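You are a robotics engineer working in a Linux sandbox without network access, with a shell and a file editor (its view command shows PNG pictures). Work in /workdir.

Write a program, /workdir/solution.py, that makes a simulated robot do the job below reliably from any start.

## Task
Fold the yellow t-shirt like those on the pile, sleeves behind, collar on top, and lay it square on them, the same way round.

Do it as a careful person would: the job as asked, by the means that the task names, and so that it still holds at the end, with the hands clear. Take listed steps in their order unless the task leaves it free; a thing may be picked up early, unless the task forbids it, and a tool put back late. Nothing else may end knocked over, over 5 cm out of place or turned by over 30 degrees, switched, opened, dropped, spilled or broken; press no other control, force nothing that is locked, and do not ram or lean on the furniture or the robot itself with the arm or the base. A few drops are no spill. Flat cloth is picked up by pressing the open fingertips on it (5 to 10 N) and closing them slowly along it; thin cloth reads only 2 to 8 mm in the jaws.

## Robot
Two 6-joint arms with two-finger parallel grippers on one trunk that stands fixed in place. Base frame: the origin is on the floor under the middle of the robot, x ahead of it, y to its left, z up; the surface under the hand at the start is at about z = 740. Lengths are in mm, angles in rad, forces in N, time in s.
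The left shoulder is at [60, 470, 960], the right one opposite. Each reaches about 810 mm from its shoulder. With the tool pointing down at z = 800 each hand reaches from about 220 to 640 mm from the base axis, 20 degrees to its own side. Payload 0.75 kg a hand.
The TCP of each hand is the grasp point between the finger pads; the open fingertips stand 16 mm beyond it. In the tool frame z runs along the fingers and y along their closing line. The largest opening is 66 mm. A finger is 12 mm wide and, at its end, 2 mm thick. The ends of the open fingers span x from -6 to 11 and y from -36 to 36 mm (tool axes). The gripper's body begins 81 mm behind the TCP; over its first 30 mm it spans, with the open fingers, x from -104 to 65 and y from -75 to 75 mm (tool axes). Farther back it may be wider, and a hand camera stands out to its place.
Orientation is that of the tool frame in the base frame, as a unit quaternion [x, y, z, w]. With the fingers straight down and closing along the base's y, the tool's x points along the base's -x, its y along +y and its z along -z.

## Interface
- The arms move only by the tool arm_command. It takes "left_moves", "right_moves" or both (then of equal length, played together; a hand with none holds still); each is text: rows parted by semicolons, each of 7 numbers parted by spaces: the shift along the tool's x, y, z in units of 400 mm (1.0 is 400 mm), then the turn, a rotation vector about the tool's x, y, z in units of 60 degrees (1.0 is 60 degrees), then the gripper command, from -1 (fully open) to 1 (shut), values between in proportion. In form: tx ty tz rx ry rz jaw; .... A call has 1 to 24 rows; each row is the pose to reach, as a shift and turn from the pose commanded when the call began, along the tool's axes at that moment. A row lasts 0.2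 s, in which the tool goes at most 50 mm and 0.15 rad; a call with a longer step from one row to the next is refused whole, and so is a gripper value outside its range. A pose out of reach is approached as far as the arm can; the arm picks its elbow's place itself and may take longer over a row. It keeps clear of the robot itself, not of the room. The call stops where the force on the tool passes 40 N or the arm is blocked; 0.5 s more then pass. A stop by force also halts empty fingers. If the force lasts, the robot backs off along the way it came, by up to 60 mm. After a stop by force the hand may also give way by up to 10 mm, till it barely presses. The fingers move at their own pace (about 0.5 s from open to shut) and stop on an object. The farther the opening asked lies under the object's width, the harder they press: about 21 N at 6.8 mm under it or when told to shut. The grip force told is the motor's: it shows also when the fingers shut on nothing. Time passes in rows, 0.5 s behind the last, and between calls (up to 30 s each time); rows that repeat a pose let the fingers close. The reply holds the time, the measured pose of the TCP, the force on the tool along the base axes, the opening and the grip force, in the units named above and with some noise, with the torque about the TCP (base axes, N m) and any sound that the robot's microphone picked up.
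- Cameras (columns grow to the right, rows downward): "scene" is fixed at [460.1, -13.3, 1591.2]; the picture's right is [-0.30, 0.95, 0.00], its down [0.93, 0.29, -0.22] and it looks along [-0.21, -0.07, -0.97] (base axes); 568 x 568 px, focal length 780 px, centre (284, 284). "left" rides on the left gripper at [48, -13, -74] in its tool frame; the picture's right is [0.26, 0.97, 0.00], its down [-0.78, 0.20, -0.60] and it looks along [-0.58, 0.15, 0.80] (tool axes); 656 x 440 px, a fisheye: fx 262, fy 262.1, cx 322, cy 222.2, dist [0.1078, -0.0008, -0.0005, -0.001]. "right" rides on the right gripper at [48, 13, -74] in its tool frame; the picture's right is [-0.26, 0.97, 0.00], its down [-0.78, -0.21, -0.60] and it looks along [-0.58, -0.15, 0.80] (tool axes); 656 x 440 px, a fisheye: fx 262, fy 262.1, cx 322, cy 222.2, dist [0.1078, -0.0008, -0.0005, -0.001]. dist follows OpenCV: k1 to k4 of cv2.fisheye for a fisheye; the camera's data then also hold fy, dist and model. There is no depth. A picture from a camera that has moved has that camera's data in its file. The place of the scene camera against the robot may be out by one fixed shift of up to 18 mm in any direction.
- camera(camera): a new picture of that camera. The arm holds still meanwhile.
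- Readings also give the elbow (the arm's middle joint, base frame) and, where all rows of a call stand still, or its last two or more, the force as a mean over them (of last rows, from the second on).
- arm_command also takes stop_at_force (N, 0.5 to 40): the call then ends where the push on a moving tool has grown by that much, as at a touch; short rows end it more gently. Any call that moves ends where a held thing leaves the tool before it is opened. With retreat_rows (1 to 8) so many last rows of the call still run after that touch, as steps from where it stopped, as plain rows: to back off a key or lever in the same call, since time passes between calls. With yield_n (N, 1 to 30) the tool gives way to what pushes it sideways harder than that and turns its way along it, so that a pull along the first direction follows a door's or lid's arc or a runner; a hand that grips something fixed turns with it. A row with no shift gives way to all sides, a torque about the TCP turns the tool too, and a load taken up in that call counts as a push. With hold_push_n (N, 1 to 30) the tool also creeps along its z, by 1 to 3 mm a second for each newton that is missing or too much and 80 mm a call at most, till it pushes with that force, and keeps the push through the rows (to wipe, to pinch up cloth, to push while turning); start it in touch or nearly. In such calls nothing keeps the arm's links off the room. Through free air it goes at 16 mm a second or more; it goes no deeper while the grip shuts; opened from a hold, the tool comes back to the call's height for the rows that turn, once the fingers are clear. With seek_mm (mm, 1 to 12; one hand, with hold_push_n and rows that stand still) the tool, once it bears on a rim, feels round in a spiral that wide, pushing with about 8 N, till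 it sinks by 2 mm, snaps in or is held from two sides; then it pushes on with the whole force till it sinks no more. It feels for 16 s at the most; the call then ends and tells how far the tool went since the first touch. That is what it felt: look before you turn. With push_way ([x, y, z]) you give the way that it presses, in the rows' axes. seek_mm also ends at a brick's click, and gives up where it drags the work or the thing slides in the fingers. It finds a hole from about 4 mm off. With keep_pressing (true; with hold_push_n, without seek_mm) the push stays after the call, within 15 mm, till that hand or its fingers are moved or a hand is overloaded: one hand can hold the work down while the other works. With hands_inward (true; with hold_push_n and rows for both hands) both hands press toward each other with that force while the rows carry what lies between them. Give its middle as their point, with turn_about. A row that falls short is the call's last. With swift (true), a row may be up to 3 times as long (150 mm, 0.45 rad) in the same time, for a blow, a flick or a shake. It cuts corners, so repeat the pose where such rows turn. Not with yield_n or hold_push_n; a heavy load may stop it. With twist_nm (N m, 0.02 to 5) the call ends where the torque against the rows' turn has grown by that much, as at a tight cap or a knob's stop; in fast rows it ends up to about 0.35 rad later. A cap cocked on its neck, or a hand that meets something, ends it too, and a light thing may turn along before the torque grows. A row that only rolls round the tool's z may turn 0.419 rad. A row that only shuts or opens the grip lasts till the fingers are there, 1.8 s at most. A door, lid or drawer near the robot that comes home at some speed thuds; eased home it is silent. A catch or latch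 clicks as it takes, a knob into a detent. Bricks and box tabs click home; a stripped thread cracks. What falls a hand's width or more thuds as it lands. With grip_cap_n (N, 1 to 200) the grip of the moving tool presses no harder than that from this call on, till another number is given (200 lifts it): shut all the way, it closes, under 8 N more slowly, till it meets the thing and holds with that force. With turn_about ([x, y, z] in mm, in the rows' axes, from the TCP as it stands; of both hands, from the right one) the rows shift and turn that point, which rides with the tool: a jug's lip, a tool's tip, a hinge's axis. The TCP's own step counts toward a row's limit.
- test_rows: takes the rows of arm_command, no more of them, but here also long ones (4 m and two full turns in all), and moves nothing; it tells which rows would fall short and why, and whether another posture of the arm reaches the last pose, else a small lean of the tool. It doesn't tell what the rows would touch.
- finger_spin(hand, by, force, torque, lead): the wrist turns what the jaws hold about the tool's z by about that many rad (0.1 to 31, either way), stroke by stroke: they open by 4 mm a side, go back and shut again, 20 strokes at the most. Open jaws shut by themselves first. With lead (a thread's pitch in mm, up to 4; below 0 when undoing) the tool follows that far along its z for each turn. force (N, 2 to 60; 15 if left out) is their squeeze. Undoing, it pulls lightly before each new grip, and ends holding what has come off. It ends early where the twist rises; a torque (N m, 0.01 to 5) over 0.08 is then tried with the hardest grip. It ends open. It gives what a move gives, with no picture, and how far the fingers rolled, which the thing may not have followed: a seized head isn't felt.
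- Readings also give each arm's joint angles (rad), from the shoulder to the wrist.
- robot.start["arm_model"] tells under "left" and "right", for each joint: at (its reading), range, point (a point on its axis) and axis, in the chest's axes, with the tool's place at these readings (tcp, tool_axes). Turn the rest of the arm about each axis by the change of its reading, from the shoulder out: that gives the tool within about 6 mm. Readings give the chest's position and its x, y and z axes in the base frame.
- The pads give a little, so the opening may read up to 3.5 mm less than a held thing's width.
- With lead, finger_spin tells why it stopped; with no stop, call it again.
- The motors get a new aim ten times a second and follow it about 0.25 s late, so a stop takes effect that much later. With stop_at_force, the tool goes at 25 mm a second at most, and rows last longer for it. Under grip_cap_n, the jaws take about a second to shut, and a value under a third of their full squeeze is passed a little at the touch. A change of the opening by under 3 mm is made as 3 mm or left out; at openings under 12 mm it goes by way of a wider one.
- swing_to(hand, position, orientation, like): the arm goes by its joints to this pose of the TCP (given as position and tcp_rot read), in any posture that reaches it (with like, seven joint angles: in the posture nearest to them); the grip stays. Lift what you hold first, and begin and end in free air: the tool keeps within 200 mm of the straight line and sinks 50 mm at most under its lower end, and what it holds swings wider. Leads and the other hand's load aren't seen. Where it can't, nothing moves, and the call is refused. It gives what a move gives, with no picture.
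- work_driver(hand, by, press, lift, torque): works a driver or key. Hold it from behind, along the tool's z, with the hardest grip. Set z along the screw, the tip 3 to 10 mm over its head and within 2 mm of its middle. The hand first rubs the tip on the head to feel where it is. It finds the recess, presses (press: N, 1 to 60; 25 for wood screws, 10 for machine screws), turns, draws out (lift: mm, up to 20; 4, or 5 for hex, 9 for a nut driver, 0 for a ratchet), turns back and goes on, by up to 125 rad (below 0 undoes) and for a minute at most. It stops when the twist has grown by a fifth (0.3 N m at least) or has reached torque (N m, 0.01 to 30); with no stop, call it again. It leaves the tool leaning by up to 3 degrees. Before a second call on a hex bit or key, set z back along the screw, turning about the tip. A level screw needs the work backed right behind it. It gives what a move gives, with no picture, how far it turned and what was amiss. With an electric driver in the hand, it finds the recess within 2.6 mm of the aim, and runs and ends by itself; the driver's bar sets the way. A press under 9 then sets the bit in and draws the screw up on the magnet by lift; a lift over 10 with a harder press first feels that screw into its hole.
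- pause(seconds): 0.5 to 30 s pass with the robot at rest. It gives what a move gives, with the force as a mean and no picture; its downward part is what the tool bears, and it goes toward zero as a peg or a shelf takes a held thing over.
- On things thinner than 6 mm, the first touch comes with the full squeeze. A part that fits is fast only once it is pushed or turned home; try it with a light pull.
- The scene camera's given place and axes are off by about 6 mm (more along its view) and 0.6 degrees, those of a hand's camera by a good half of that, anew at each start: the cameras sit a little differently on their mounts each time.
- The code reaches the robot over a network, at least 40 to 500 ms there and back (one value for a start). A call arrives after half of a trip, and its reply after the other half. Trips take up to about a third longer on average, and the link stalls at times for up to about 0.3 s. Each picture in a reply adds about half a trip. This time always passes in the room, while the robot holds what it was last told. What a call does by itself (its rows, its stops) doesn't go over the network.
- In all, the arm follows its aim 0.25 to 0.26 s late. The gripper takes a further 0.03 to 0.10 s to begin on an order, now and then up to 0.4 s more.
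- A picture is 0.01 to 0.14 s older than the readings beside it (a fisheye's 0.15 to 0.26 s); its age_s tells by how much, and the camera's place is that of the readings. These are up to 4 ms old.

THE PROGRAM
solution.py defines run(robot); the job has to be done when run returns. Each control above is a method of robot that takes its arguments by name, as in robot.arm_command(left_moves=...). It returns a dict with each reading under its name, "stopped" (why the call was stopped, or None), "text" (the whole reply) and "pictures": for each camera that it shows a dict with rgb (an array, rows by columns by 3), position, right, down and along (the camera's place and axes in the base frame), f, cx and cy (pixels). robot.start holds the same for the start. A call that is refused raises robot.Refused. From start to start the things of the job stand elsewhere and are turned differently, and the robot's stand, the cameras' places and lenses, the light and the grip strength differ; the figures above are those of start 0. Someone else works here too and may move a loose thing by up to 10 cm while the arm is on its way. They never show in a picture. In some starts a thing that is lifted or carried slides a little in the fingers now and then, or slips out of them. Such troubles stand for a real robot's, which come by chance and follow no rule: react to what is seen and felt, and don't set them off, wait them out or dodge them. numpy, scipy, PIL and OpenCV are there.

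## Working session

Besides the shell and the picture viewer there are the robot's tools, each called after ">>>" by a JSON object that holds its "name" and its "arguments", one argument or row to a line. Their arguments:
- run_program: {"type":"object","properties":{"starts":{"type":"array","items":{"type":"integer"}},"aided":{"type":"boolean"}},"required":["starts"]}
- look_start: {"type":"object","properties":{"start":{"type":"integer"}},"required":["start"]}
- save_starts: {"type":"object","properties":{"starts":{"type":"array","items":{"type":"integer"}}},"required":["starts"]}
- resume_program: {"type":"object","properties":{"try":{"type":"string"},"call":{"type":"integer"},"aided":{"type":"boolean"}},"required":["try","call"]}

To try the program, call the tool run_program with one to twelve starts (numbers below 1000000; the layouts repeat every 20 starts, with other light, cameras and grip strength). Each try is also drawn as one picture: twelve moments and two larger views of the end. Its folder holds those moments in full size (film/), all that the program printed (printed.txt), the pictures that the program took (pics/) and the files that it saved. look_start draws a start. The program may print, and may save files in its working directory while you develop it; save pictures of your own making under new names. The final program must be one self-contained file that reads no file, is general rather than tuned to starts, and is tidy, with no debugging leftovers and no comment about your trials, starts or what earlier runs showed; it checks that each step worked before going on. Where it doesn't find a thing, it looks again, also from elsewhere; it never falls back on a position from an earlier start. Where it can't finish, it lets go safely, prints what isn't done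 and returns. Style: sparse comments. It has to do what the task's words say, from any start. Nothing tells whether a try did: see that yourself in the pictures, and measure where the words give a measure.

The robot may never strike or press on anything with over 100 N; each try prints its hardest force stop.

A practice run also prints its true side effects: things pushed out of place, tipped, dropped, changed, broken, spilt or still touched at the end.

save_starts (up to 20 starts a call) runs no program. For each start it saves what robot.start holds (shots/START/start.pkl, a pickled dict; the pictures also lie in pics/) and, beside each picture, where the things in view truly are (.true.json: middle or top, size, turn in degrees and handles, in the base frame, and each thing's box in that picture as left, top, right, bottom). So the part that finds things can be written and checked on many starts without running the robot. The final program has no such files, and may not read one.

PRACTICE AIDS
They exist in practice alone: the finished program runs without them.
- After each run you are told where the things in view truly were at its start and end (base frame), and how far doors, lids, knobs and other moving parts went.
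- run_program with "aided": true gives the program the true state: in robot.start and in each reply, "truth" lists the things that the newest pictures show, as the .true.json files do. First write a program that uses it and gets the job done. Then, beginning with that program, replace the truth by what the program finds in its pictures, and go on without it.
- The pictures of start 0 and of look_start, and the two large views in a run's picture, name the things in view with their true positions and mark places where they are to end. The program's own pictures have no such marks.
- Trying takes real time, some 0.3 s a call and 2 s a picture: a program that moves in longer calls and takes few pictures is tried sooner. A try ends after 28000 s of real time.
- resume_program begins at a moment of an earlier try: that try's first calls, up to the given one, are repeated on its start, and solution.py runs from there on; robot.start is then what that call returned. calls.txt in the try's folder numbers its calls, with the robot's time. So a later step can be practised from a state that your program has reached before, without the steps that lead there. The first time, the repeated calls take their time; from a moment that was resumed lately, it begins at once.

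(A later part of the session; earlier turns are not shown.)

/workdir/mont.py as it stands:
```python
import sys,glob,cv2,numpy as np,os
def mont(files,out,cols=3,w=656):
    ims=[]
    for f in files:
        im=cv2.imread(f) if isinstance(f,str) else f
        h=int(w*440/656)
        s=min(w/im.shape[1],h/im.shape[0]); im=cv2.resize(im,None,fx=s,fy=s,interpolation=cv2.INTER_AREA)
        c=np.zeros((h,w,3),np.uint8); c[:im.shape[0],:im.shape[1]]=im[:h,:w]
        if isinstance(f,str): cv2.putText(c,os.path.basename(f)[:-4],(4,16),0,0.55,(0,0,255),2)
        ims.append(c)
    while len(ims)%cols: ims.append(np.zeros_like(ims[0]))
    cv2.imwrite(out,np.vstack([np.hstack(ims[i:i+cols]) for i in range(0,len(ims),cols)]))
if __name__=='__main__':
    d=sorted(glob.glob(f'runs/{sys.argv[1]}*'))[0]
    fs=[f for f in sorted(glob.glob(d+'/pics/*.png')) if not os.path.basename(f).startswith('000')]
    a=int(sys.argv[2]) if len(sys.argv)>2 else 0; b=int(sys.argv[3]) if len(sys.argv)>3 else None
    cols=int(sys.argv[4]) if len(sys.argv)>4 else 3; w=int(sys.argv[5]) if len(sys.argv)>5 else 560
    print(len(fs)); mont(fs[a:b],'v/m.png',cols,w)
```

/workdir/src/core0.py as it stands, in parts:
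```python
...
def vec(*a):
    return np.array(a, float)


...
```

>>> {"name": "run_program", "arguments": {
  "starts": [0,12,13,7],
  "aided": true
}}

```text
start 0: the program ran to its end; ended at 28 s after 23 calls; force stops 1, the hardest at 40 N; side effects: none; picture: runs/005_start0/film.png
truly, at the start (base frame, mm): yellow t-shirt middle [479.0, -2.0, 775.0], its own corners (two of the hem, then the upper outer ends) [[399.0, -7.0, 742.0], [472.0, 20.0, 741.0], [508.0, -98.0, 741.0], [410.0, 63.0, 743.0]], the middle of its top edge [578.0, -42.0, 742.0], 17% lying open
truly, at the end (base frame, mm): yellow t-shirt middle [484.0, 10.0, 771.0], its own corners (two of the hem, then the upper outer ends) [[437.0, -50.0, 741.0], [465.0, 14.0, 756.0], [551.0, -21.0, 741.0], [398.0, 23.0, 742.0]], the middle of its top edge [544.0, 44.0, 743.0], 17% lying open
p 1013.0
[15.3 81s] pinched | l [482   4 990] d[  62 -196  140] F[ 6.7 -5.4 -0.3] w7.8 | r [ 375 -117  931] d[  0  -1 -12] F[5.1 3.8 2.8] w0.0
     own [[447, -43, 776], [466, 19, 844], [553, -14, 772], [399, 23, 744]] neck [542.0, 53.0, 754.0] open 0.14 c [480.0, 13.0, 865.0] top 1009.0
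, 3.82, 2.84]
right_moment: [0.23, 0.08, -0.07]
right_grip_width: 0.0
right_grip_force: 16.5
right_joint angles: [0.838, 0.328, 0.0, 1.573, 0.014, 1.061, -0.035]
right_elbow: [163.0, -356.0, 1224.9]
right joints allow a turn about the tool's z of: [2.967, -2.967]
chest position: [-0.0, -0.1, 960.0]
chest axes: [[1.0, 0.0, 0.0], [0.0, 1.0, 0.0], [0.0, 0.0, 1.0]]
stops so far: 1, the hardest at 40 N
[21.0 97s] up2 | l [ 465  170 1229] d[ 115 -250   79] F[-2.9  1.4 -2.6] w66.0 | r [ 410  -58 1319] d[ -10   -8 -111] F[-2.7 -2.  -3.4] w0.0
     own [[437, -50, 741], [465, 14, 756], [551, -21, 741], [398, 23, 742]] neck [544.0, 44.0, 743.0] open 0.17 c [484.0, 10.0, 771.0] top 839.0
[21.9 100s] laid2 | l [ 465  170 1229] d[ 115 -250   79] F[-4.7  2.4 -1.2] w66.0 | r [ 410  -52 1317] d[ 30 198 317] F[ 0.1 -0.3  1.3] w0.0
     own [[437, -50, 741], [465, 14, 756], [551, -21, 741], [398, 23, 742]] neck [544.0, 44.0, 743.0] open 0.17 c [484.0, 10.0, 771.0] top 839.0
[23.4 103s] pre | l [ 466   57 1140] d[ 33 114 371] F[-4.2  4.6 -2.1] w66.0 | r [ 415  -44 1303] d[ 35 206 303] F[5.4 4.4 5.4] w0.0
     own [[437, -50, 741], [465, 14, 756], [551, -21, 741], [398, 23, 742]] neck [544.0, 44.0, 743.0] open 0.17 c [484.0, 10.0, 771.0] top 839.0
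[26.8 106s] pinched | l [ 472   51 1092] d[ 39 108 323] F[11.3 -9.7  5.6] w0.0 | r [ 415  -44 1303] d[ 35 206 303] F[4.7 5.  4.7] w0.0
     own [[437, -50, 741], [465, 14, 756], [551, -21, 741], [398, 23, 742]] neck [544.0, 44.0, 743.0] open 0.17 c [484.0, 10.0, 771.0] top 839.0
4, 5.02, 4.72]
right_moment: [-0.16, 0.14, 0.06]
right_grip_width: 0.0
right_grip_force: 16.4
right_joint angles: [0.867, 0.461, 0.0, 0.297, 0.023, 1.442, -0.014]
right_elbow: [181.0, -327.9, 1202.2]
left joints allow a turn about the tool's z of: [2.618, -3.316]
chest position: [-0.0, -0.1, 960.0]
chest axes: [[1.0, 0.0, 0.0], [0.0, 1.0, 0.0], [0.0, 0.0, 1.0]]
stops so far: 1, the hardest at 40 N
[28.2 107s] spread | l [ 495  207 1153] d[  75 -123  -97] F[11.4 -6.   5.7] w0.0 | r [ 408 -100 1368] d[-12 230 118] F[2.7 4.1 3.8] w0.0
     own [[437, -50, 741], [465, 14, 756], [551, -21, 741], [398, 23, 742]] neck [544.0, 44.0, 743.0] open 0.17 c [484.0, 10.0, 771.0] top 839.0

start 12: the program ran to its end; ended at 50 s after 23 calls; force stops 0; side effects: sports tee is still touched; picture: runs/005_start12/film.png
truly, at the start (base frame, mm): yellow t-shirt middle [382.0, 55.0, 775.0], its own corners (two of the hem, then the upper outer ends) [[303.0, 35.0, 742.0], [370.0, 75.0, 741.0], [426.0, -35.0, 741.0], [302.0, 106.0, 743.0]], the middle of its top edge [485.0, 32.0, 742.0], 17% lying open; folded yellow t-shirt middle [476.0, -235.0, 771.0], turned -83.0 degrees; folded yellow t-shirt middle [488.0, -225.0, 750.0], turned -86.0 degrees
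truly, at the end (base frame, mm): yellow t-shirt middle [432.0, -20.0, 973.0], its own corners (two of the hem, then the upper outer ends) [[454.0, -50.0, 895.0], [478.0, 35.0, 742.0], [455.0, -78.0, 752.0], [418.0, -42.0, 1242.0]], the middle of its top edge [509.0, -25.0, 1005.0], 11% lying open; folded yellow t-shirt middle [488.0, -225.0, 750.0], turned -86.0 degrees; folded yellow t-shirt middle [476.0, -235.0, 771.0], turned -83.0 degrees
43s] pinched | l [400 232 851] d[-20  32   1] F[ 3.4 -2.8 -2.4] w6.8 | r [379   3 758] d[  5   5 -12] F[-2.8 -4.1  7.8] w6.8
     own [[423, 59, 755], [395, 153, 752], [458, 39, 743], [371, -15, 745]] neck [450.0, 88.0, 742.0] open 0.18 c [398.0, 143.0, 777.0] top 868.0
.7, 8.1]
right_mean force: [-2.83, -4.14, 7.85]
right_moment: [0.14, -0.05, 0.03]
right_grip_width: 6.8
right_grip_force: 3.5
right_joint angles: [0.977, 1.021, 0.0, 0.922, 0.0, 1.178, -0.002]
right_elbow: [220.0, -232.1, 1066.1]
right joints allow a turn about the tool's z of: [2.967, -2.967]
chest position: [0.1, -0.1, 960.0]
chest axes: [[1.0, 0.0, 0.0001], [0.0, 1.0, 0.0], [-0.0001, 0.0, 1.0]]
[35.4 179s] up2 | l [ 339  443 1168] d[-11  23  18] F[-3.4 -1.9 -4.7] w65.7 | r [ 417  -52 1266] d[  -3   -2 -164] F[-3.7 -2.1 -2.5] w3.1
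     own [[474, -42, 896], [454, -26, 742], [458, -87, 754], [414, -59, 1244]] neck [503.0, -25.0, 1006.0] open 0.1 c [429.0, -45.0, 975.0] top 1270.0
[37.1 188s] laid2 | l [ 340  443 1168] d[-10  23  18] F[-4.  -2.2 -4.7] w65.7 | r [ 416  -28 1254] d[ 36 222 254] F[-1.5 -2.9  0.4] w3.1
     own [[450, -48, 885], [474, 23, 742], [436, -91, 745], [413, -35, 1233]] neck [502.0, -20.0, 994.0] open 0.12 c [424.0, -16.0, 964.0] top 1258.0
[42.0 208s] pre | l [449  49 772] d[-22  35   3] F[0.3 0.2 2.6] w65.7 | r [ 416  -26 1254] d[ 36 224 254] F[-1.  -1.5  0.5] w3.1
     own [[438, -55, 887], [471, 22, 741], [432, -85, 745], [413, -33, 1233]] neck [505.0, -36.0, 997.0] open 0.1 c [422.0, -22.0, 964.0] top 1258.0
[46.0 223s] pinched | l [445  44 759] d[-27  30 -11] F[-1.8 -0.5  6.5] w0.0 | r [ 416  -26 1254] d[ 36 224 254] F[-1.3 -1.9  0.2] w3.1
     own [[437, -56, 887], [468, 13, 741], [431, -86, 746], [413, -33, 1233]] neck [501.0, -36.0, 996.0] open 0.09 c [420.0, -22.0, 964.0] top 1259.0
8, 0.1]
right_mean force: [-1.32, -1.86, 0.17]
right_moment: [-0.12, 0.06, 0.01]
right_grip_width: 3.1
right_grip_force: 25.5
right_joint angles: [0.885, 0.572, 0.0, 0.211, 0.031, 1.55, -0.038]
right_elbow: [195.1, -306.1, 1179.9]
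left joints allow a turn about the tool's z of: [2.967, -2.967]
chest position: [0.1, -0.1, 960.0]
chest axes: [[1.0, 0.0, 0.0001], [0.0, 1.0, 0.0], [-0.0001, 0.0, 1.0]]
[47.5 230s] spread | l [439 112 848] d[  19 -218 -402] F[ 7.8 -7.4 -1.7] w0.0 | r [ 421  -36 1262] d[  1 294  12] F[ 0.9  2.7 -3. ] w3.1
     own [[461, -42, 894], [471, 33, 742], [466, -66, 751], [418, -42, 1241]] neck [513.0, -19.0, 1006.0] open 0.11 c [434.0, -14.0, 972.0] top 1267.0

start 13: the program ran to its end; ended at 44 s after 23 calls; force stops 0; side effects: sports tee is still touched; picture: runs/005_start13/film.png
truly, at the start (base frame, mm): yellow t-shirt middle [445.0, 217.0, 775.0], its own corners (two of the hem, then the upper outer ends) [[365.0, 218.0, 742.0], [440.0, 239.0, 741.0], [465.0, 119.0, 741.0], [382.0, 287.0, 743.0]], the middle of its top edge [540.0, 168.0, 742.0], 17% lying open; folded yellow t-shirt middle [425.0, -195.0, 771.0], turned -82.0 degrees; folded yellow t-shirt middle [437.0, -184.0, 750.0], turned -85.0 degrees
truly, at the end (base frame, mm): yellow t-shirt middle [434.0, -33.0, 1084.0], its own corners (two of the hem, then the upper outer ends) [[497.0, 6.0, 1029.0], [479.0, 9.0, 851.0], [422.0, -77.0, 851.0], [417.0, -55.0, 1284.0]], the middle of its top edge [517.0, -40.0, 1092.0], 9% lying open; folded yellow t-shirt middle [425.0, -195.0, 771.0], turned -82.0 degrees; folded yellow t-shirt middle [437.0, -184.0, 750.0], turned -85.0 degrees
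3.0
[23.7 128s] pinched | l [412 219 844] d[-8 19 -6] F[ 4.3 -3.7 -2.4] w5.1 | r [344  28 754] d[  5   6 -16] F[-1.  -2.2  6. ] w3.8
     own [[432, 45, 750], [369, 134, 765], [501, 52, 752], [331, 19, 748]] neck [485.0, 85.0, 742.0] open 0.16 c [408.0, 137.0, 776.0] top 863.0
9.5]
right_mean force: [-1.02, -2.17, 6.03]
right_moment: [-0.17, 0.12, -0.01]
right_grip_width: 3.8
right_grip_force: 33.0
right_joint angles: [1.054, 1.033, 0.0, 0.908, -0.003, 1.176, 0.002]
right_elbow: [201.9, -220.0, 1063.1]
right joints allow a turn about the tool's z of: [2.967, -2.967]
chest position: [0.0, -0.1, 960.1]
chest axes: [[1.0, 0.0, 0.0001], [0.0, 1.0, 0.0], [-0.0001, 0.0, 1.0]]
[31.1 169s] up2 | l [ 343  436 1148] d[-7 16 -2] F[ 1.9  0.2 -3.5] w65.6 | r [ 418  -53 1269] d[  -2   -3 -161] F[-2.2 -2.1 -1.7] w3.8
     own [[506, 14, 998], [458, 21, 818], [421, -60, 815], [414, -53, 1252]] neck [513.0, -46.0, 1057.0] open 0.1 c [428.0, -21.0, 1050.0] top 1291.0
[32.7 181s] laid2 | l [ 343  436 1148] d[-7 16 -2] F[ 1.2 -0.9 -1.9] w65.6 | r [ 415  -19 1251] d[ 35 231 251] F[-1.7 -2.5 -0.2] w3.8
     own [[485, 68, 989], [462, 63, 812], [415, -13, 805], [411, -20, 1242]] neck [504.0, 9.0, 1045.0] open 0.09 c [425.0, 17.0, 1041.0] top 1281.0
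[37.2 218s] pre | l [416  -3 774] d[ 3 20  4] F[ 2.  -2.7  2.6] w65.6 | r [ 415  -18 1252] d[ 35 232 252] F[-1.9 -2.1  0.2] w3.8
     own [[486, -6, 983], [445, -111, 836], [380, -76, 818], [411, -19, 1243]] neck [498.0, -37.0, 1049.0] open 0.1 c [417.0, -33.0, 1046.0] top 1281.0
[40.8 236s] pinched | l [410  -7 756] d[ -3  16 -14] F[-1.8  0.7  6.3] w0.0 | r [ 415  -18 1252] d[ 35 232 252] F[-1.4 -1.8 -0.5] w3.8
     own [[482, 7, 982], [440, -104, 838], [376, -71, 818], [411, -19, 1243]] neck [496.0, -25.0, 1047.0] open 0.1 c [414.0, -28.0, 1046.0] top 1282.0
 0.5]
right_mean force: [-1.35, -1.77, -0.48]
right_moment: [0.04, -0.09, 0.03]
right_grip_width: 3.8
right_grip_force: 33.2
right_joint angles: [0.89, 0.583, 0.0, 0.213, 0.045, 1.525, -0.066]
right_elbow: [195.0, -303.1, 1178.0]
left joints allow a turn about the tool's z of: [2.967, -2.967]
chest position: [-0.1, -0.1, 960.1]
chest axes: [[1.0, 0.0, 0.0002], [0.0, 1.0, 0.0], [-0.0002, 0.0, 1.0]]
[42.6 248s] spread | l [413 119 913] d[  -7 -211 -337] F[ 6.8 -8.  -1.7] w0.0 | r [ 422  -54 1292] d[  2 276  42] F[ 0.9  2.3 -2.5] w3.8
     own [[490, 24, 1032], [450, 77, 945], [395, 39, 858], [418, -54, 1283]] neck [494.0, -67.0, 1088.0] open 0.13 c [413.0, 8.0, 1099.0] top 1322.0

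start 7: the program ran to its end; ended at 53 s after 23 calls; force stops 1, the hardest at 51 N; side effects: sports tee is still touched; picture: runs/005_start7/film.png
truly, at the start (base frame, mm): yellow t-shirt middle [430.0, -3.0, 775.0], its own corners (two of the hem, then the upper outer ends) [[350.0, -15.0, 742.0], [421.0, 18.0, 741.0], [465.0, -97.0, 741.0], [356.0, 56.0, 743.0]], the middle of its top edge [531.0, -36.0, 742.0], 17% lying open; folded yellow t-shirt middle [391.0, -498.0, 771.0], turned -81.0 degrees; folded yellow t-shirt middle [402.0, -486.0, 750.0], turned -84.0 degrees
truly, at the end (base frame, mm): yellow t-shirt middle [419.0, -12.0, 1053.0], its own corners (two of the hem, then the upper outer ends) [[440.0, -52.0, 983.0], [469.0, 37.0, 812.0], [417.0, -14.0, 829.0], [408.0, -42.0, 1274.0]], the middle of its top edge [438.0, -49.0, 1059.0], 11% lying open
, 25, 756], [378, 125, 770], [477, 12, 741], [334, 16, 748]] neck [473.0, 57.0, 742.0] open 0.19 c [405.0, 127.0, 762.0] top 810.0
, 9.8]
right_mean force: [-4.05, -8.15, 7.93]
right_moment: [-0.03, -0.01, 0.0]
right_grip_width: 6.5
right_grip_force: 6.1
right_joint angles: [1.049, 0.997, 0.0, 0.963, -0.009, 1.162, 0.007]
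right_elbow: [201.9, -224.2, 1072.9]
right joints allow a turn about the tool's z of: [2.967, -2.967]
chest position: [-0.1, 0.1, 960.0]
chest axes: [[1.0, 0.0, 0.0001], [0.0, 1.0, 0.0], [-0.0001, 0.0, 1.0]]
[37.9 208s] up2 | l [ 380  420 1116] d[ 30   0 -34] F[-0.3 -1.6 -2.9] w65.5 | r [ 420  -48 1250] d[   0    2 -180] F[-1.  -0.5 -4.7] w6.0
     own [[439, -48, 945], [480, 38, 778], [411, 6, 792], [416, -44, 1240]] neck [436.0, -44.0, 1021.0] open 0.11 c [422.0, -7.0, 1016.0] top 1263.0
[39.5 216s] laid2 | l [ 380  420 1116] d[ 30   0 -34] F[ 1.4  0.  -2.7] w65.5 | r [ 415  -23 1245] d[ 35 227 245] F[1.7 2.1 2.5] w6.0
     own [[440, -37, 942], [475, 50, 772], [433, -6, 788], [410, -19, 1234]] neck [439.0, -29.0, 1018.0] open 0.11 c [423.0, 6.0, 1011.0] top 1258.0
STOP stopped in row 14 (left hand): the force on the tool passed its limit at 51 N (the readings are from after the stop); the commanded pose is now the measured one
[44.4 235s] pre | l [451  80 757] d[0 0 0] F[-5.6  3.9  3.3] w65.5 | r [ 416  -20 1240] d[ 36 230 240] F[3.9 4.5 4.4] w6.0
     own [[439, -33, 936], [464, 22, 764], [417, -6, 783], [411, -17, 1228]] neck [437.0, -27.0, 1012.0] open 0.1 c [420.0, 3.0, 1006.0] top 1253.0
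[49.7 258s] pinched | l [456  83 756] d[6 3 0] F[0.7 1.5 8. ] w0.0 | r [ 416  -20 1239] d[ 36 230 239] F[4.1 4.6 3.9] w6.0
     own [[439, -35, 935], [466, 29, 763], [419, -6, 781], [411, -17, 1228]] neck [436.0, -29.0, 1011.0] open 0.1 c [421.0, 4.0, 1004.0] top 1252.0
87]
right_moment: [-0.19, 0.11, 0.05]
right_grip_width: 6.0
right_grip_force: 4.5
right_joint angles: [0.89, 0.541, 0.0, 0.323, 0.035, 1.501, -0.068]
right_elbow: [189.9, -310.1, 1185.9]
left joints allow a turn about the tool's z of: [2.967, -2.967]
chest position: [-0.1, 0.2, 960.0]
chest axes: [[1.0, 0.0, 0.0002], [0.0, 1.0, -0.0001], [-0.0002, 0.0001, 1.0]]
stops so far: 1, the hardest at 51 N
[51.2 265s] spread | l [440 134 848] d[  20 -196 -402] F[ 6.9 -5.6 -0.9] w0.0 | r [ 411  -46 1280] d[ -9 284  30] F[-3.  -2.8 -2.3] w6.0
     own [[442, -53, 975], [471, 51, 806], [419, -16, 821], [408, -40, 1267]] neck [440.0, -47.0, 1052.0] open 0.11 c [420.0, -10.0, 1045.0] top 1292.0
```

```bash
cd /workdir; grep -E '^\[|STOP|no reach|own' runs/005_start0/printed.txt | head -14 | cut -c1-220; echo; grep -E '^\[|STOP|no reach' runs/005_start12/printed.txt | cut -c1-220; cat runs/005_start12/calls.txt | tr '\n' ';'; python3 mont.py 005_start12
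```

```text
[6.4 24s] shut | l [479  -4 816] d[ 0 -2  6] F[ 0.6 -0.4  2.4] w7.8 | r [ 333 -402 1144] d[ 3 -2 -6] F[ 0.8  1.  -3.8] w66.0
     own [[399, -7, 742], [472, 20, 741], [508, -98, 741], [410, 63, 743]] neck [578.0, -41.0, 742.0] open 0.17 c [479.0, -1.0, 769.0] top 839.0
[8.2 37s] up | l [ 477    1 1000] d[  57    1 -150] F[-6.1  4.1 -0.5] w7.8 | r [ 333 -402 1144] d[ 3 -2 -6] F[ 1.5  1.2 -1.6] w66.0
     own [[439, -50, 788], [460, 14, 853], [545, -16, 781], [400, 25, 744]] neck [539.0, 46.0, 763.0] open 0.14 c [476.0, 10.0, 874.0] top 1019.0
[9.1 43s] laid | l [ 477    0 1003] d[  57 -200  153] F[-5.2  4.2 -1.6] w7.8 | r [ 333 -402 1144] d[ 3 -2 -6] F[ 1.9  0.3 -2.2] w66.0
     own [[444, -48, 789], [465, 15, 856], [551, -23, 786], [400, 23, 744]] neck [543.0, 42.0, 766.0] open 0.14 c [478.0, 8.0, 877.0] top 1021.0
STOP stopped in row 10 (right hand): the force on the tool passed its limit at 40 N (the readings are from after the stop) (hand on the other arm); the commanded pose is now the measured one
[11.8 61s] pre | l [482   6 995] d[  62 -194  145] F[ 5.9 -3.3  0.2] w7.8 | r [ 375 -116  943] d[0 0 0] F[7.7 6.1 0.4] w66.0
     own [[454, -43, 779], [468, 20, 848], [557, -13, 778], [399, 23, 744]] neck [547.0, 57.0, 759.0] open 0.14 c [482.0, 14.0, 869.0] top 1013.0
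[15.3 81s] pinched | l [482   4 990] d[  62 -196  140] F[ 6.7 -5.4 -0.3] w7.8 | r [ 375 -117  931] d[  0  -1 -12] F[5.1 3.8 2.8] w0.0
     own [[447, -43, 776], [466, 19, 844], [553, -14, 772], [399, 23, 744]] neck [542.0, 53.0, 754.0] open 0.14 c [480.0, 13.0, 865.0] top 1009.0
[21.0 97s] up2 | l [ 465  170 1229] d[ 115 -250   79] F[-2.9  1.4 -2.6] w66.0 | r [ 410  -58 1319] d[ -10   -8 -111] F[-2.7 -2.  -3.4] w0.0
     own [[437, -50, 741], [465, 14, 756], [551, -21, 741], [398, 23, 742]] neck [544.0, 44.0, 743.0] open 0.17 c [484.0, 10.0, 771.0] top 839.0
[21.9 100s] laid2 | l [ 465  170 1229] d[ 115 -250   79] F[-4.7  2.4 -1.2] w66.0 | r [ 410  -52 1317] d[ 30 198 317] F[ 0.1 -0.3  1.3] w0.0

[7.2 22s] shut | l [385  54 816] d[3 0 6] F[ 0.8 -1.1  3. ] w7.1 | r [ 330 -400 1143] d[ 0  0 -7] F[ 2.1  0.5 -3.2] w66.0
[10.2 43s] up | l [ 409   20 1150] d[-11  20   0] F[-3.7  6.  -4. ] w7.1 | r [ 330 -400 1144] d[ 0  0 -6] F[ 2.6  0.4 -1.3] w66.0
[13.9 65s] laid | l [401 230 851] d[-19  30   1] F[ 6.7 -5.9 -2.6] w6.8 | r [ 330 -400 1145] d[ 0  0 -5] F[ 2.7  0.6 -0.3] w66.0
[18.8 95s] pre | l [400 232 851] d[-20  32   1] F[ 4.6 -3.3 -1.9] w6.8 | r [379   0 781] d[ 5  3 11] F[2.7 3.7 2.7] w66.0
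[27.8 143s] pinched | l [400 232 851] d[-20  32   1] F[ 3.4 -2.8 -2.4] w6.8 | r [379   3 758] d[  5   5 -12] F[-2.8 -4.1  7.8] w6.8
[35.4 179s] up2 | l [ 339  443 1168] d[-11  23  18] F[-3.4 -1.9 -4.7] w65.7 | r [ 417  -52 1266] d[  -3   -2 -164] F[-3.7 -2.1 -2.5] w3.1
[37.1 188s] laid2 | l [ 340  443 1168] d[-10  23  18] F[-4.  -2.2 -4.7] w65.7 | r [ 416  -28 1254] d[ 36 222 254] F[-1.5 -2.9  0.4] w3.1
[42.0 208s] pre | l [449  49 772] d[-22  35   3] F[0.3 0.2 2.6] w65.7 | r [ 416  -26 1254] d[ 36 224 254] F[-1.  -1.5  0.5] w3.1
[46.0 223s] pinched | l [445  44 759] d[-27  30 -11] F[-1.8 -0.5  6.5] w0.0 | r [ 416  -26 1254] d[ 36 224 254] F[-1.3 -1.9  0.2] w3.1
[47.5 230s] spread | l [439 112 848] d[  19 -218 -402] F[ 7.8 -7.4 -1.7] w0.0 | r [ 421  -36 1262] d[  1 294  12] F[ 0.9  2.7 -3. ] w3.1
1 2.8 s arm_command;2 5.0 s arm_command;3 7.2 s arm_command;4 10.2 s arm_command;5 10.6 s camera;6 13.9 s arm_command;7 14.3 s camera;8 14.9 s camera;9 18.8 s arm_command;10 27.8 s arm_command;11 28.2 s camera;12 31.9 s arm_command;13 35.4 s arm_command;14 35.8 s camera;15 37.1 s arm_command;16 37.5 s camera;17 38.1 s camera;18 42.0 s arm_command;19 46.0 s arm_command;20 47.5 s arm_command;21 47.9 s camera;22 48.5 s camera;23 49.1 s camera;10
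```

View /workdir/v/m.png

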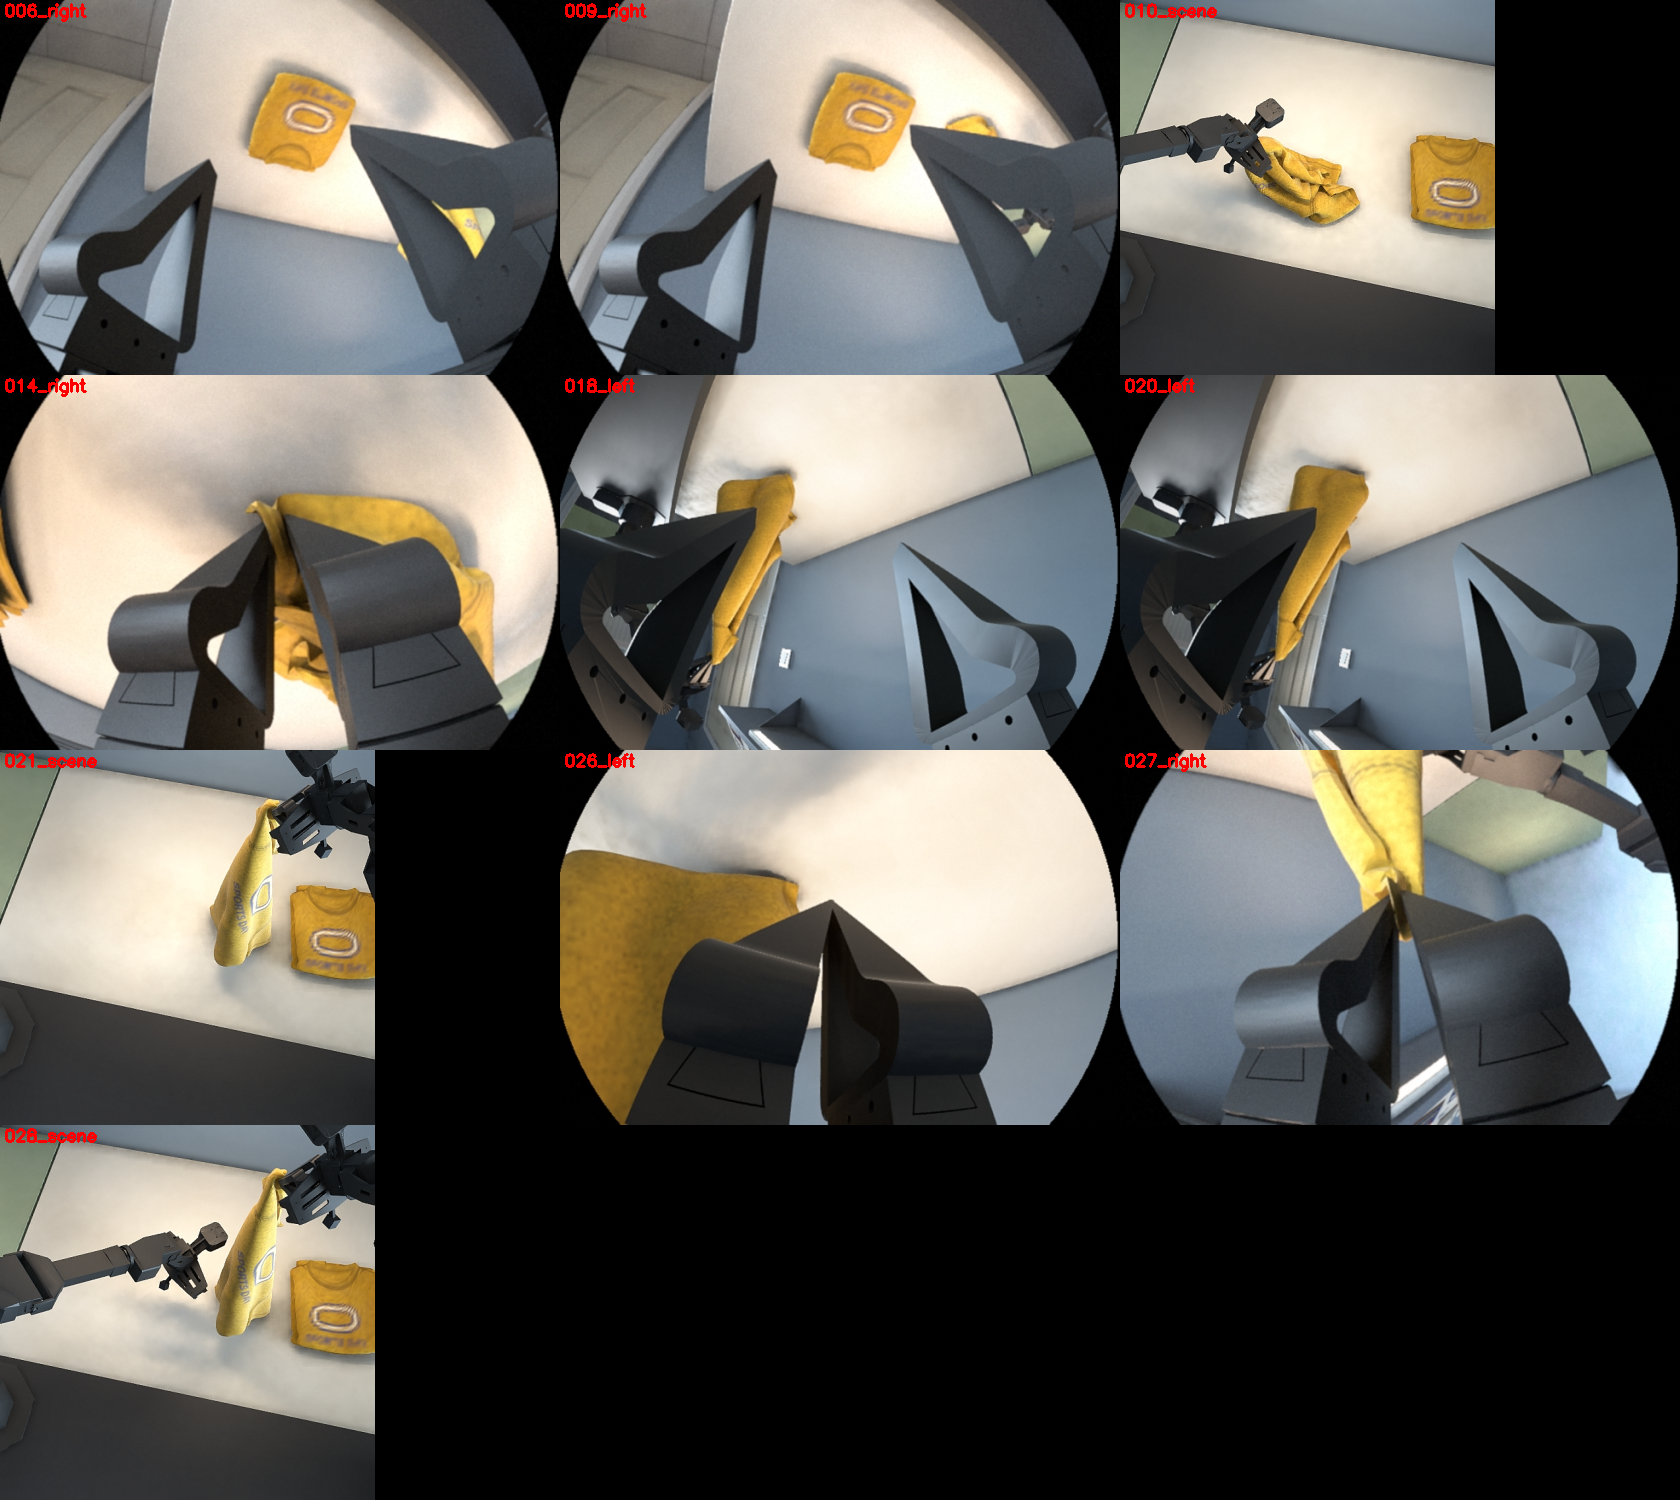

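```bash
cd /workdir; cat > src/cam.py <<'EOF'


class View:
    """One picture with its camera's pose; pixels to rays and back."""

    def __init__(self, pic):
        self.rgb = np.ascontiguousarray(pic['rgb'])
        self.at = np.array(pic['position'], float)
        self.axes = Rot.from_matrix(np.array([pic['right'], pic['down'], pic['along']], float).T).as_matrix()
        self.f = vec(pic['f'], pic.get('fy', pic['f']))
        self.c = vec(pic['cx'], pic['cy'])
        self.dist = pic.get('dist')

    def _bend(self, t):
        k = self.dist
        return t * (1 + k[0] * t ** 2 + k[1] * t ** 4 + k[2] * t ** 6 + k[3] * t ** 8)

    def pixel(self, pts):
        v = (np.asarray(pts, float) - self.at) @ self.axes
        if self.dist is None:
            return v[..., :2] / np.maximum(v[..., 2:], 1e-6) * self.f + self.c
        r = np.linalg.norm(v[..., :2], axis=-1, keepdims=True) + 1e-9
        return v[..., :2] / r * self._bend(np.minimum(np.arctan2(r, v[..., 2:]), 1.6)) * self.f + self.c

    def ray(self, px):
        u = (np.asarray(px, float) - self.c) / self.f
        r = np.linalg.norm(u, axis=-1, keepdims=True) + 1e-9
        grid = np.linspace(0, 1.6, 400)
        t = np.arctan(r) if self.dist is None else np.interp(r, self._bend(grid), grid)
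        return np.concatenate([u / r * np.sin(t), np.cos(t)], -1) @ self.axes.T

    def on_level(self, px, z):
        d = self.ray(px)
        return self.at + d * (z - self.at[2]) / np.minimum(d[..., 2:], -1e-3)
EOF
cat > tools.py <<'EOF'
import json,glob,cv2,numpy as np,pickle,os
exec(open('/workdir/src/core0.py').read()); exec(open('/workdir/src/cam.py').read())
def load(png):
    d=json.load(open(png[:-4]+'.json')); d['rgb']=cv2.imread(png)[:,:,::-1]; return View(d)
def ortho(v,z=741,x=(100,900),y=(-800,700),s=2.0,grid=True):
    X,Y=np.meshgrid(np.arange(x[1],x[0],-s),np.arange(y[1],y[0],-s),indexing='ij')
    px=v.pixel(np.stack([X,Y,np.full_like(X,z)],-1)).astype(np.float32)
    im=cv2.remap(v.rgb,px[...,0],px[...,1],cv2.INTER_LINEAR)[:,:,::-1].copy()
    if grid:
        for a in range(int(np.ceil(x[0]/100))*100,int(x[1]),100):
            for b in range(int(np.ceil(y[0]/100))*100,int(y[1]),100):
                cv2.circle(im,(int((y[1]-b)/s),int((x[1]-a)/s)),3 if b==0 or a==400 else 1,(0,0,255),-1)
    return im
EOF
python3 -c "
from tools import *
ims=[]
for i in [0,1,3,7,10,12,13,15,17,18,8,19]:
    a=ortho(load(f'shots/{i}/pics/000_scene.png'),s=3.);b=ortho(load(f'shots/{i}/pics/000_right.png'),s=3.)
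    m=a.sum(2)==0; a[m]=b[m]; cv2.putText(a,str(i),(5,25),0,0.8,(0,0,255),2); ims.append(a)
cv2.imwrite('v/a.png',np.vstack([np.hstack(ims[i:i+3]) for i in range(0,12,3)]))
"
```

```text
(no output)
```

View /workdir/v/a.png

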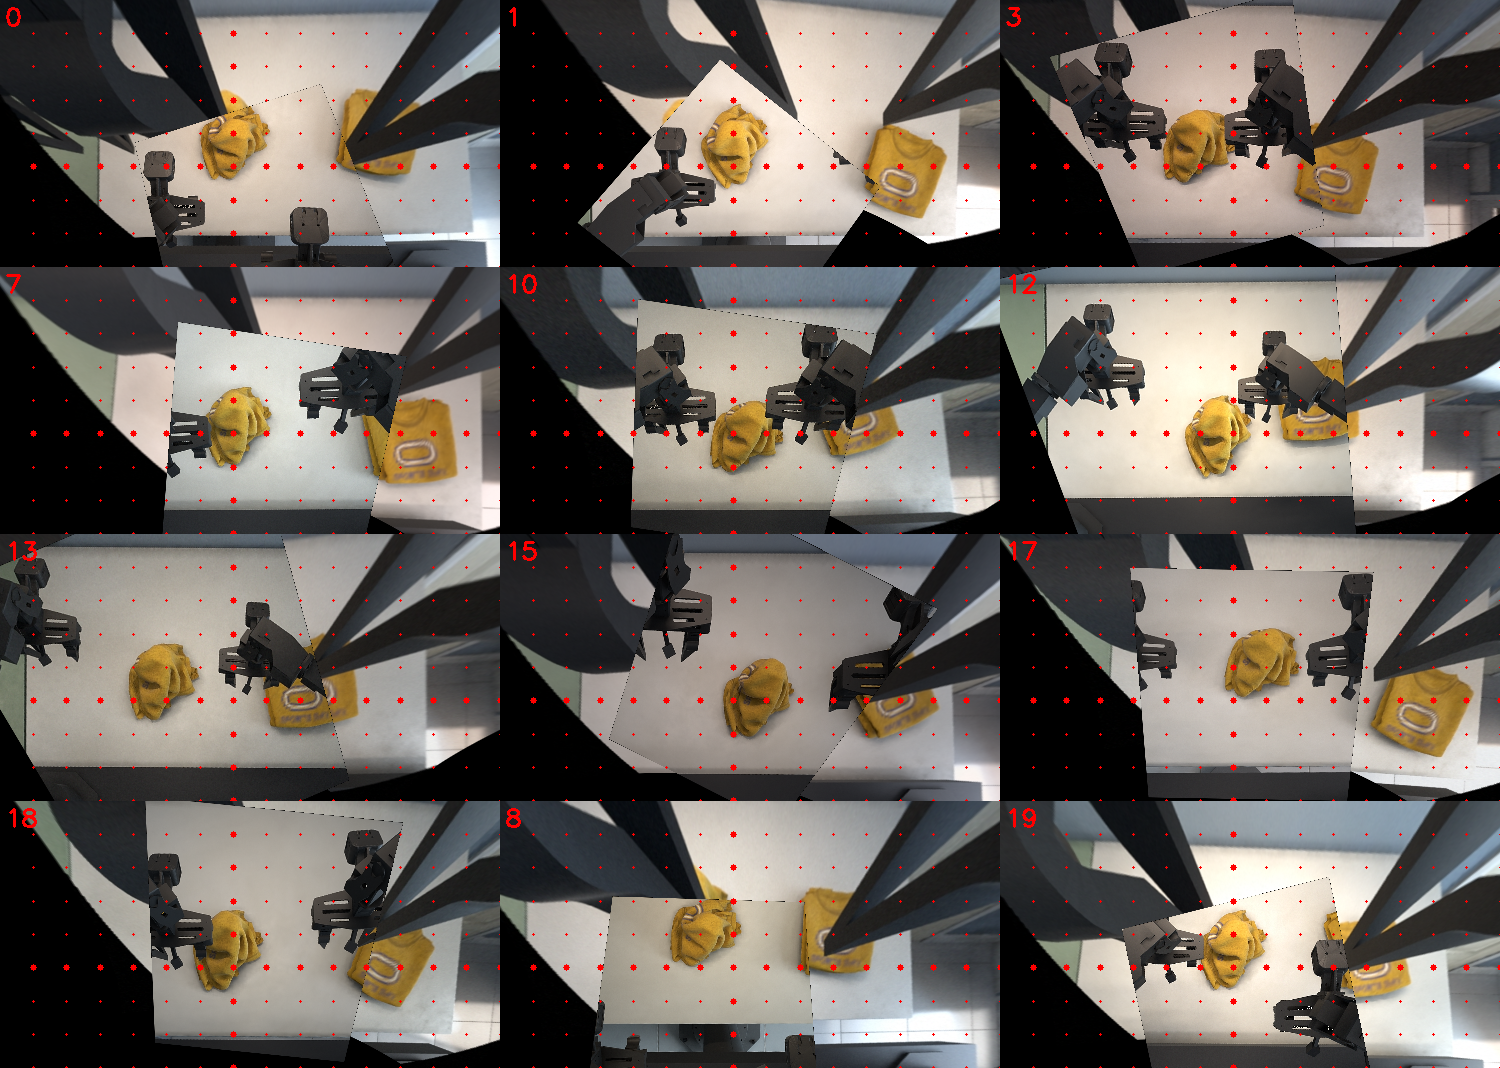

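```bash
cd /workdir; cat > src/core0.py <<'EOF'
import time
import numpy as np
import cv2
from scipy import ndimage, optimize
from scipy.spatial.transform import Rotation as Rot

HANDS = ('left', 'right')
SIDE = {'left': 1.0, 'right': -1.0}
OTHER = {'left': 'right', 'right': 'left'}
OPEN, SHUT = -1.0, 1.0
TABLE = 740.0
T0 = time.time()
LOG = []


def log(*a):
    with open('log.txt', 'a') as f:
        print(*a, file=f)


def vec(*a):
    return np.array(a, float)


def unit(v):
    return np.asarray(v, float) / (np.linalg.norm(v) + 1e-12)


def aim(yaw=0.0, tilt=0.0, spin=0.0):
    """Fingers down, leaned by tilt toward the heading yaw, then spun about themselves (degrees)."""
    return Rot.from_euler('ZYZ', [yaw, 180.0 - tilt, -spin], degrees=True)


def shoulder(hand):
    return vec(60.0, 470.0 * SIDE[hand], 960.0)


def heading(h, p):
    d = np.asarray(p)[:2] - shoulder(h)[:2]
    return np.degrees(np.arctan2(d[1], d[0]))


def joints(hand, p, r):
    """Yaw, shoulder, elbow, forearm roll, wrist, tool roll for a pose, or None out of reach."""
    m = r.as_matrix()
    w = p - 200.0 * m[:, 2] - shoulder(hand)
    yaw, d = np.arctan2(w[1], w[0]), np.linalg.norm(w)
    if not 110.0 < d < 588.0:
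        return None
    upper = np.arctan2(np.hypot(w[0], w[1]), w[2]) - np.arccos((d * d + 305.9 ** 2 - 300.0 ** 2) / (2 * d * 305.9))
    fore = upper + np.arccos((d * d - 305.9 ** 2 - 300.0 ** 2) / (2 * 305.9 * 300.0))
    k = Rot.from_euler('ZY', [yaw, fore]).as_matrix().T @ m
    bend = np.arccos(np.clip(k[2, 2], -1, 1))
    q = vec(yaw, upper - 0.197, fore - upper + 0.197, np.arctan2(k[1, 2], k[0, 2]), bend, np.arctan2(k[2, 1], -k[2, 0]))
    return q if -1.7 < q[1] < 1.18 and bend < 2.12 else None


def leaned(h, p, r):
    """The orientation nearest r that reaches p, leaning the fingers away from the shoulder."""
    a = np.radians(heading(h, p))
    for t in np.radians(np.arange(0.0, 120.0, 1.0)):
        q = Rot.from_rotvec(vec(np.sin(a), -np.cos(a), 0) * t) * r
        if joints(h, p, q) is not None:
            return q
    log('NO REACH', h, p)
    return r


class Rig:
    def __init__(self, robot):
        self.robot, self.now = robot, robot.start
        self.cmd = {h: self.pose(h) for h in HANDS}
        self.jaw = {h: OPEN if self.width(h) > 30 else SHUT for h in HANDS}

    def pose(self, h):
        return vec(*self.now[h + '_position']), Rot.from_quat(self.now[h + '_tcp_rot'])

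    def pos(self, h):
        return vec(*self.now[h + '_position'])

    def force(self, h):
        return vec(*self.now.get(h + '_mean force', self.now[h + '_contact_force']))

    def width(self, h):
        return self.now[h + '_grip_width']

    def rows(self, plan, **opts):
        n = len(next(iter(plan.values())))
        for a in range(0, n, 24):
            kw = dict(opts)
            for h, rows in plan.items():
                p0, r0 = self.cmd[h]
                text = []
                for p, r, jaw in rows[a:a + 24]:
                    v = [*(r0.inv().apply(p - p0) / 400.0), *((r0.inv() * r).as_rotvec() / (np.pi / 3)), jaw]
                    text.append(' '.join(f'{x:.5f}' for x in v))
                kw[h + '_moves'] = ';'.join(text)
            self.now = self.robot.arm_command(**kw)
            odd = {k: v for k, v in self.now.items() if k not in KNOWN and v}
            if odd:
                log('   odd', odd)
            for h, rows in plan.items():
                p, r, self.jaw[h] = rows[a:a + 24][-1]
                self.cmd[h] = (p, r)
            if self.now['stopped'] or any(np.linalg.norm(self.pos(h) - self.cmd[h][0]) > 40 for h in plan):
                log('STOP', self.now['stopped'], {h: (self.pos(h).round(), self.cmd[h][0].round()) for h in plan})
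                for h in plan:
                    self.cmd[h] = self.pose(h)
                return False
        return True

    def plan(self, ways, step=45.0, turn=0.14, hold=0):
        """ways: hand -> list of (position, rotation, jaw), None for unchanged; the lists are of equal length."""
        ways = {h: w if isinstance(w, list) else [w] for h, w in ways.items()}
        at = {h: (*self.cmd[h], self.jaw[h]) for h in ways}
        plan = {h: [] for h in ways}
        for i in range(len(next(iter(ways.values())))):
            to = {}
            for h, w in ways.items():
                p, r, j = [b if a is None else a for a, b in zip(list(w[i]) + [None] * 2, at[h])]
                p = np.asarray(p, float)
                to[h] = (p, leaned(h, p, r), j)
            n = max(max(np.linalg.norm(to[h][0] - at[h][0]) / step, (at[h][1].inv() * to[h][1]).magnitude() / turn) for h in ways)
            for n in range(max(1, int(np.ceil(n))), 200):
                part = {}
                for h in ways:
                    (p0, r0, _), (p1, r1, j) = at[h], to[h]
                    w = (r0.inv() * r1).as_rotvec()
                    part[h] = [(p0 + (p1 - p0) * s, leaned(h, p0 + (p1 - p0) * s, r0 * Rot.from_rotvec(w * s)), j) for s in np.arange(1, n + 1) / n]
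                if all((a[1].inv() * b[1]).magnitude() < turn * 1.05 for h in ways for a, b in zip([at[h]] + part[h], part[h])):
                    break
            for h in ways:
                plan[h] += part[h]
            at = to
        for h in ways:
            plan[h] += [plan[h][-1]] * hold
        return plan

    def go(self, ways, step=45.0, turn=0.14, hold=0, **opts):
        return self.rows(self.plan(ways, step, turn, hold), **opts)

    def grip(self, jaws, n=1, **opts):
        return self.rows({h: [(*self.cmd[h], self.jaw[h] + (j - self.jaw[h]) * k / n) for k in range(1, n + 1)] for h, j in jaws.items()}, **opts)

    def shot(self, cam):
        r = self.robot.camera(camera=cam)
        return r['pictures'][cam]

    def say(self, tag=''):
        s = f"[{self.now['clock']:.1f} {time.time()-T0:.0f}s] {tag}"
        for h in HANDS:
            s += f" | {h[0]} {np.round(self.pos(h)).astype(int)} d{np.round(self.pos(h)-self.cmd[h][0]).astype(int)} F{np.round(self.force(h)).astype(int)} w{self.width(h)}"
        log(s)
        for t in self.now.get('truth', []):
            if t['name'] == 'yellow t-shirt':
                log('     own', np.array(t['own_corners']).astype(int).tolist(), 'neck', np.array(t['neck']).astype(int).tolist(), 'open', t['lies_open'], 'top', t['top_z'])


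KNOWN = {'stopped', 'text', 'truth', 'pictures', 'clock', 'chest position', 'chest axes'} | {h + k for h in HANDS for k in ('_position', '_tcp_rot', '_contact_force', '_mean force', '_moment', '_grip_width', '_grip_force', '_joint angles', '_elbow', " joints allow a turn about the tool's z of")}


def shirt(g):
    return [x for x in g.now['truth'] if x['name'] == 'yellow t-shirt'][0]


def own(g):
    return np.array(shirt(g)['own_corners'])


def radial(h, p, tilt=0, spin=0):
    return leaned(h, np.asarray(p, float), aim(heading(h, p), tilt, spin))


def pinch(g, spots, opening=OPEN, depth=8, n=5):
    way = {}
    for h, (xy, r) in spots.items():
        tip = vec(xy[0], xy[1], TABLE)
        r = r or radial(h, tip + vec(0, 0, 5), 10)
        p = tip - 16 * r.as_matrix()[:, 2]
        way[h] = [(p + vec(0, 0, 70), r, opening), (p + vec(0, 0, 15), r, opening), (p - vec(0, 0, depth), r, opening)]
    plan = g.plan(way, hold=1)
    for h in plan:
        p, r, _ = plan[h][-1]
        plan[h] += [(p - vec(0, 0, 0.2 * k), r, opening + (SHUT - opening) * k / n) for k in range(1, n + 1)]
        plan[h] += [plan[h][-1]] * 2
    g.rows(plan)
    g.say('pinched')
EOF
cat > exp/e4.py <<'EOF'

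def run(robot):
    g = Rig(robot)
    c = vec(*shirt(g)['centre'])
    R = radial('left', vec(c[0], c[1], 800), 20)
    g.go({'left': (vec(c[0], c[1], 950), R), 'right': (vec(330, -400, 1150), aim(40, 10))})
    g.go({'left': (vec(c[0], c[1], 810), R)}, step=25)
    g.grip({'left': SHUT}); g.say('shut')
    g.go({'left': (vec(420, 50, 1150), aim(-50, 30))}); g.say('up')
    k = int(np.argmin(own(g)[:, 2])); drop = 1150 - own(g)[k, 2]
    g.go({'left': [(vec(420, 20, 735 + drop), None), (vec(420, 250, 850), aim(-35, 20))]}); g.say('laid')
    g.go({'left': [(None, None, OPEN), (vec(420, 250, 870), None, OPEN), (vec(350, 420, 1150), aim(-60, 20))]})
    g.shot('scene')
    o = own(g); c = vec(*shirt(g)['centre'])
    pinch(g, {'right': (o[k, :2] + 12 * unit(c[:2] - o[k, :2]), None)})
    g.go({'right': [(vec(420, -30, 1000), None), (vec(420, 30, 1370), aim(50, 70))]}, hold=3); g.say('up2')
    g.shot('left')
    k2 = k ^ 1; drop = 1370 - own(g)[:, 2].min()
    g.go({'right': [(vec(420, 130, 1370), aim(60, 80)), (vec(420, 130, 735 + drop), None), (vec(380, -280, 900), aim(35, 20))]}); g.say('laid2')
    g.shot('left'); g.shot('scene')
    o = own(g); c = vec(*shirt(g)['centre'])
    pinch(g, {'left': (o[k2, :2] + 12 * unit(c[:2] - o[k2, :2]), None)})
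    g.go({'left': (vec(600, 330, 1200), aim(-20, 40)), 'right': (vec(600, -130, 1200), aim(30, 40))}, hold=3); g.say('spread')
    g.shot('scene')
    g.go({'left': (vec(600, 350, 1200), aim(-20, 40)), 'right': (vec(600, -150, 1200), aim(30, 40))}, hold=3); g.say('spread')
    g.go({'left': [(vec(650, 350, 1100), aim(-20, 40)), (vec(280, 350, 780), aim(-20, 10))], 'right': [(vec(650, -140, 1100), aim(30, 40)), (vec(280, -140, 780), aim(30, 10))]}, hold=1); g.say('laid3')
    g.go({'left': [(None, None, OPEN), (vec(280, 350, 800), None, OPEN), (vec(300, 450, 1200), aim(-60, 0))], 'right': [(None, None, OPEN), (vec(280, -140, 800), None, OPEN), (vec(300, -300, 1200), aim(60, 0))]}); g.say('free')
    g.shot('left'); g.shot('right'); g.shot('scene')
EOF
cat src/core0.py exp/e4.py > solution.py
```

```text
(no output)
```

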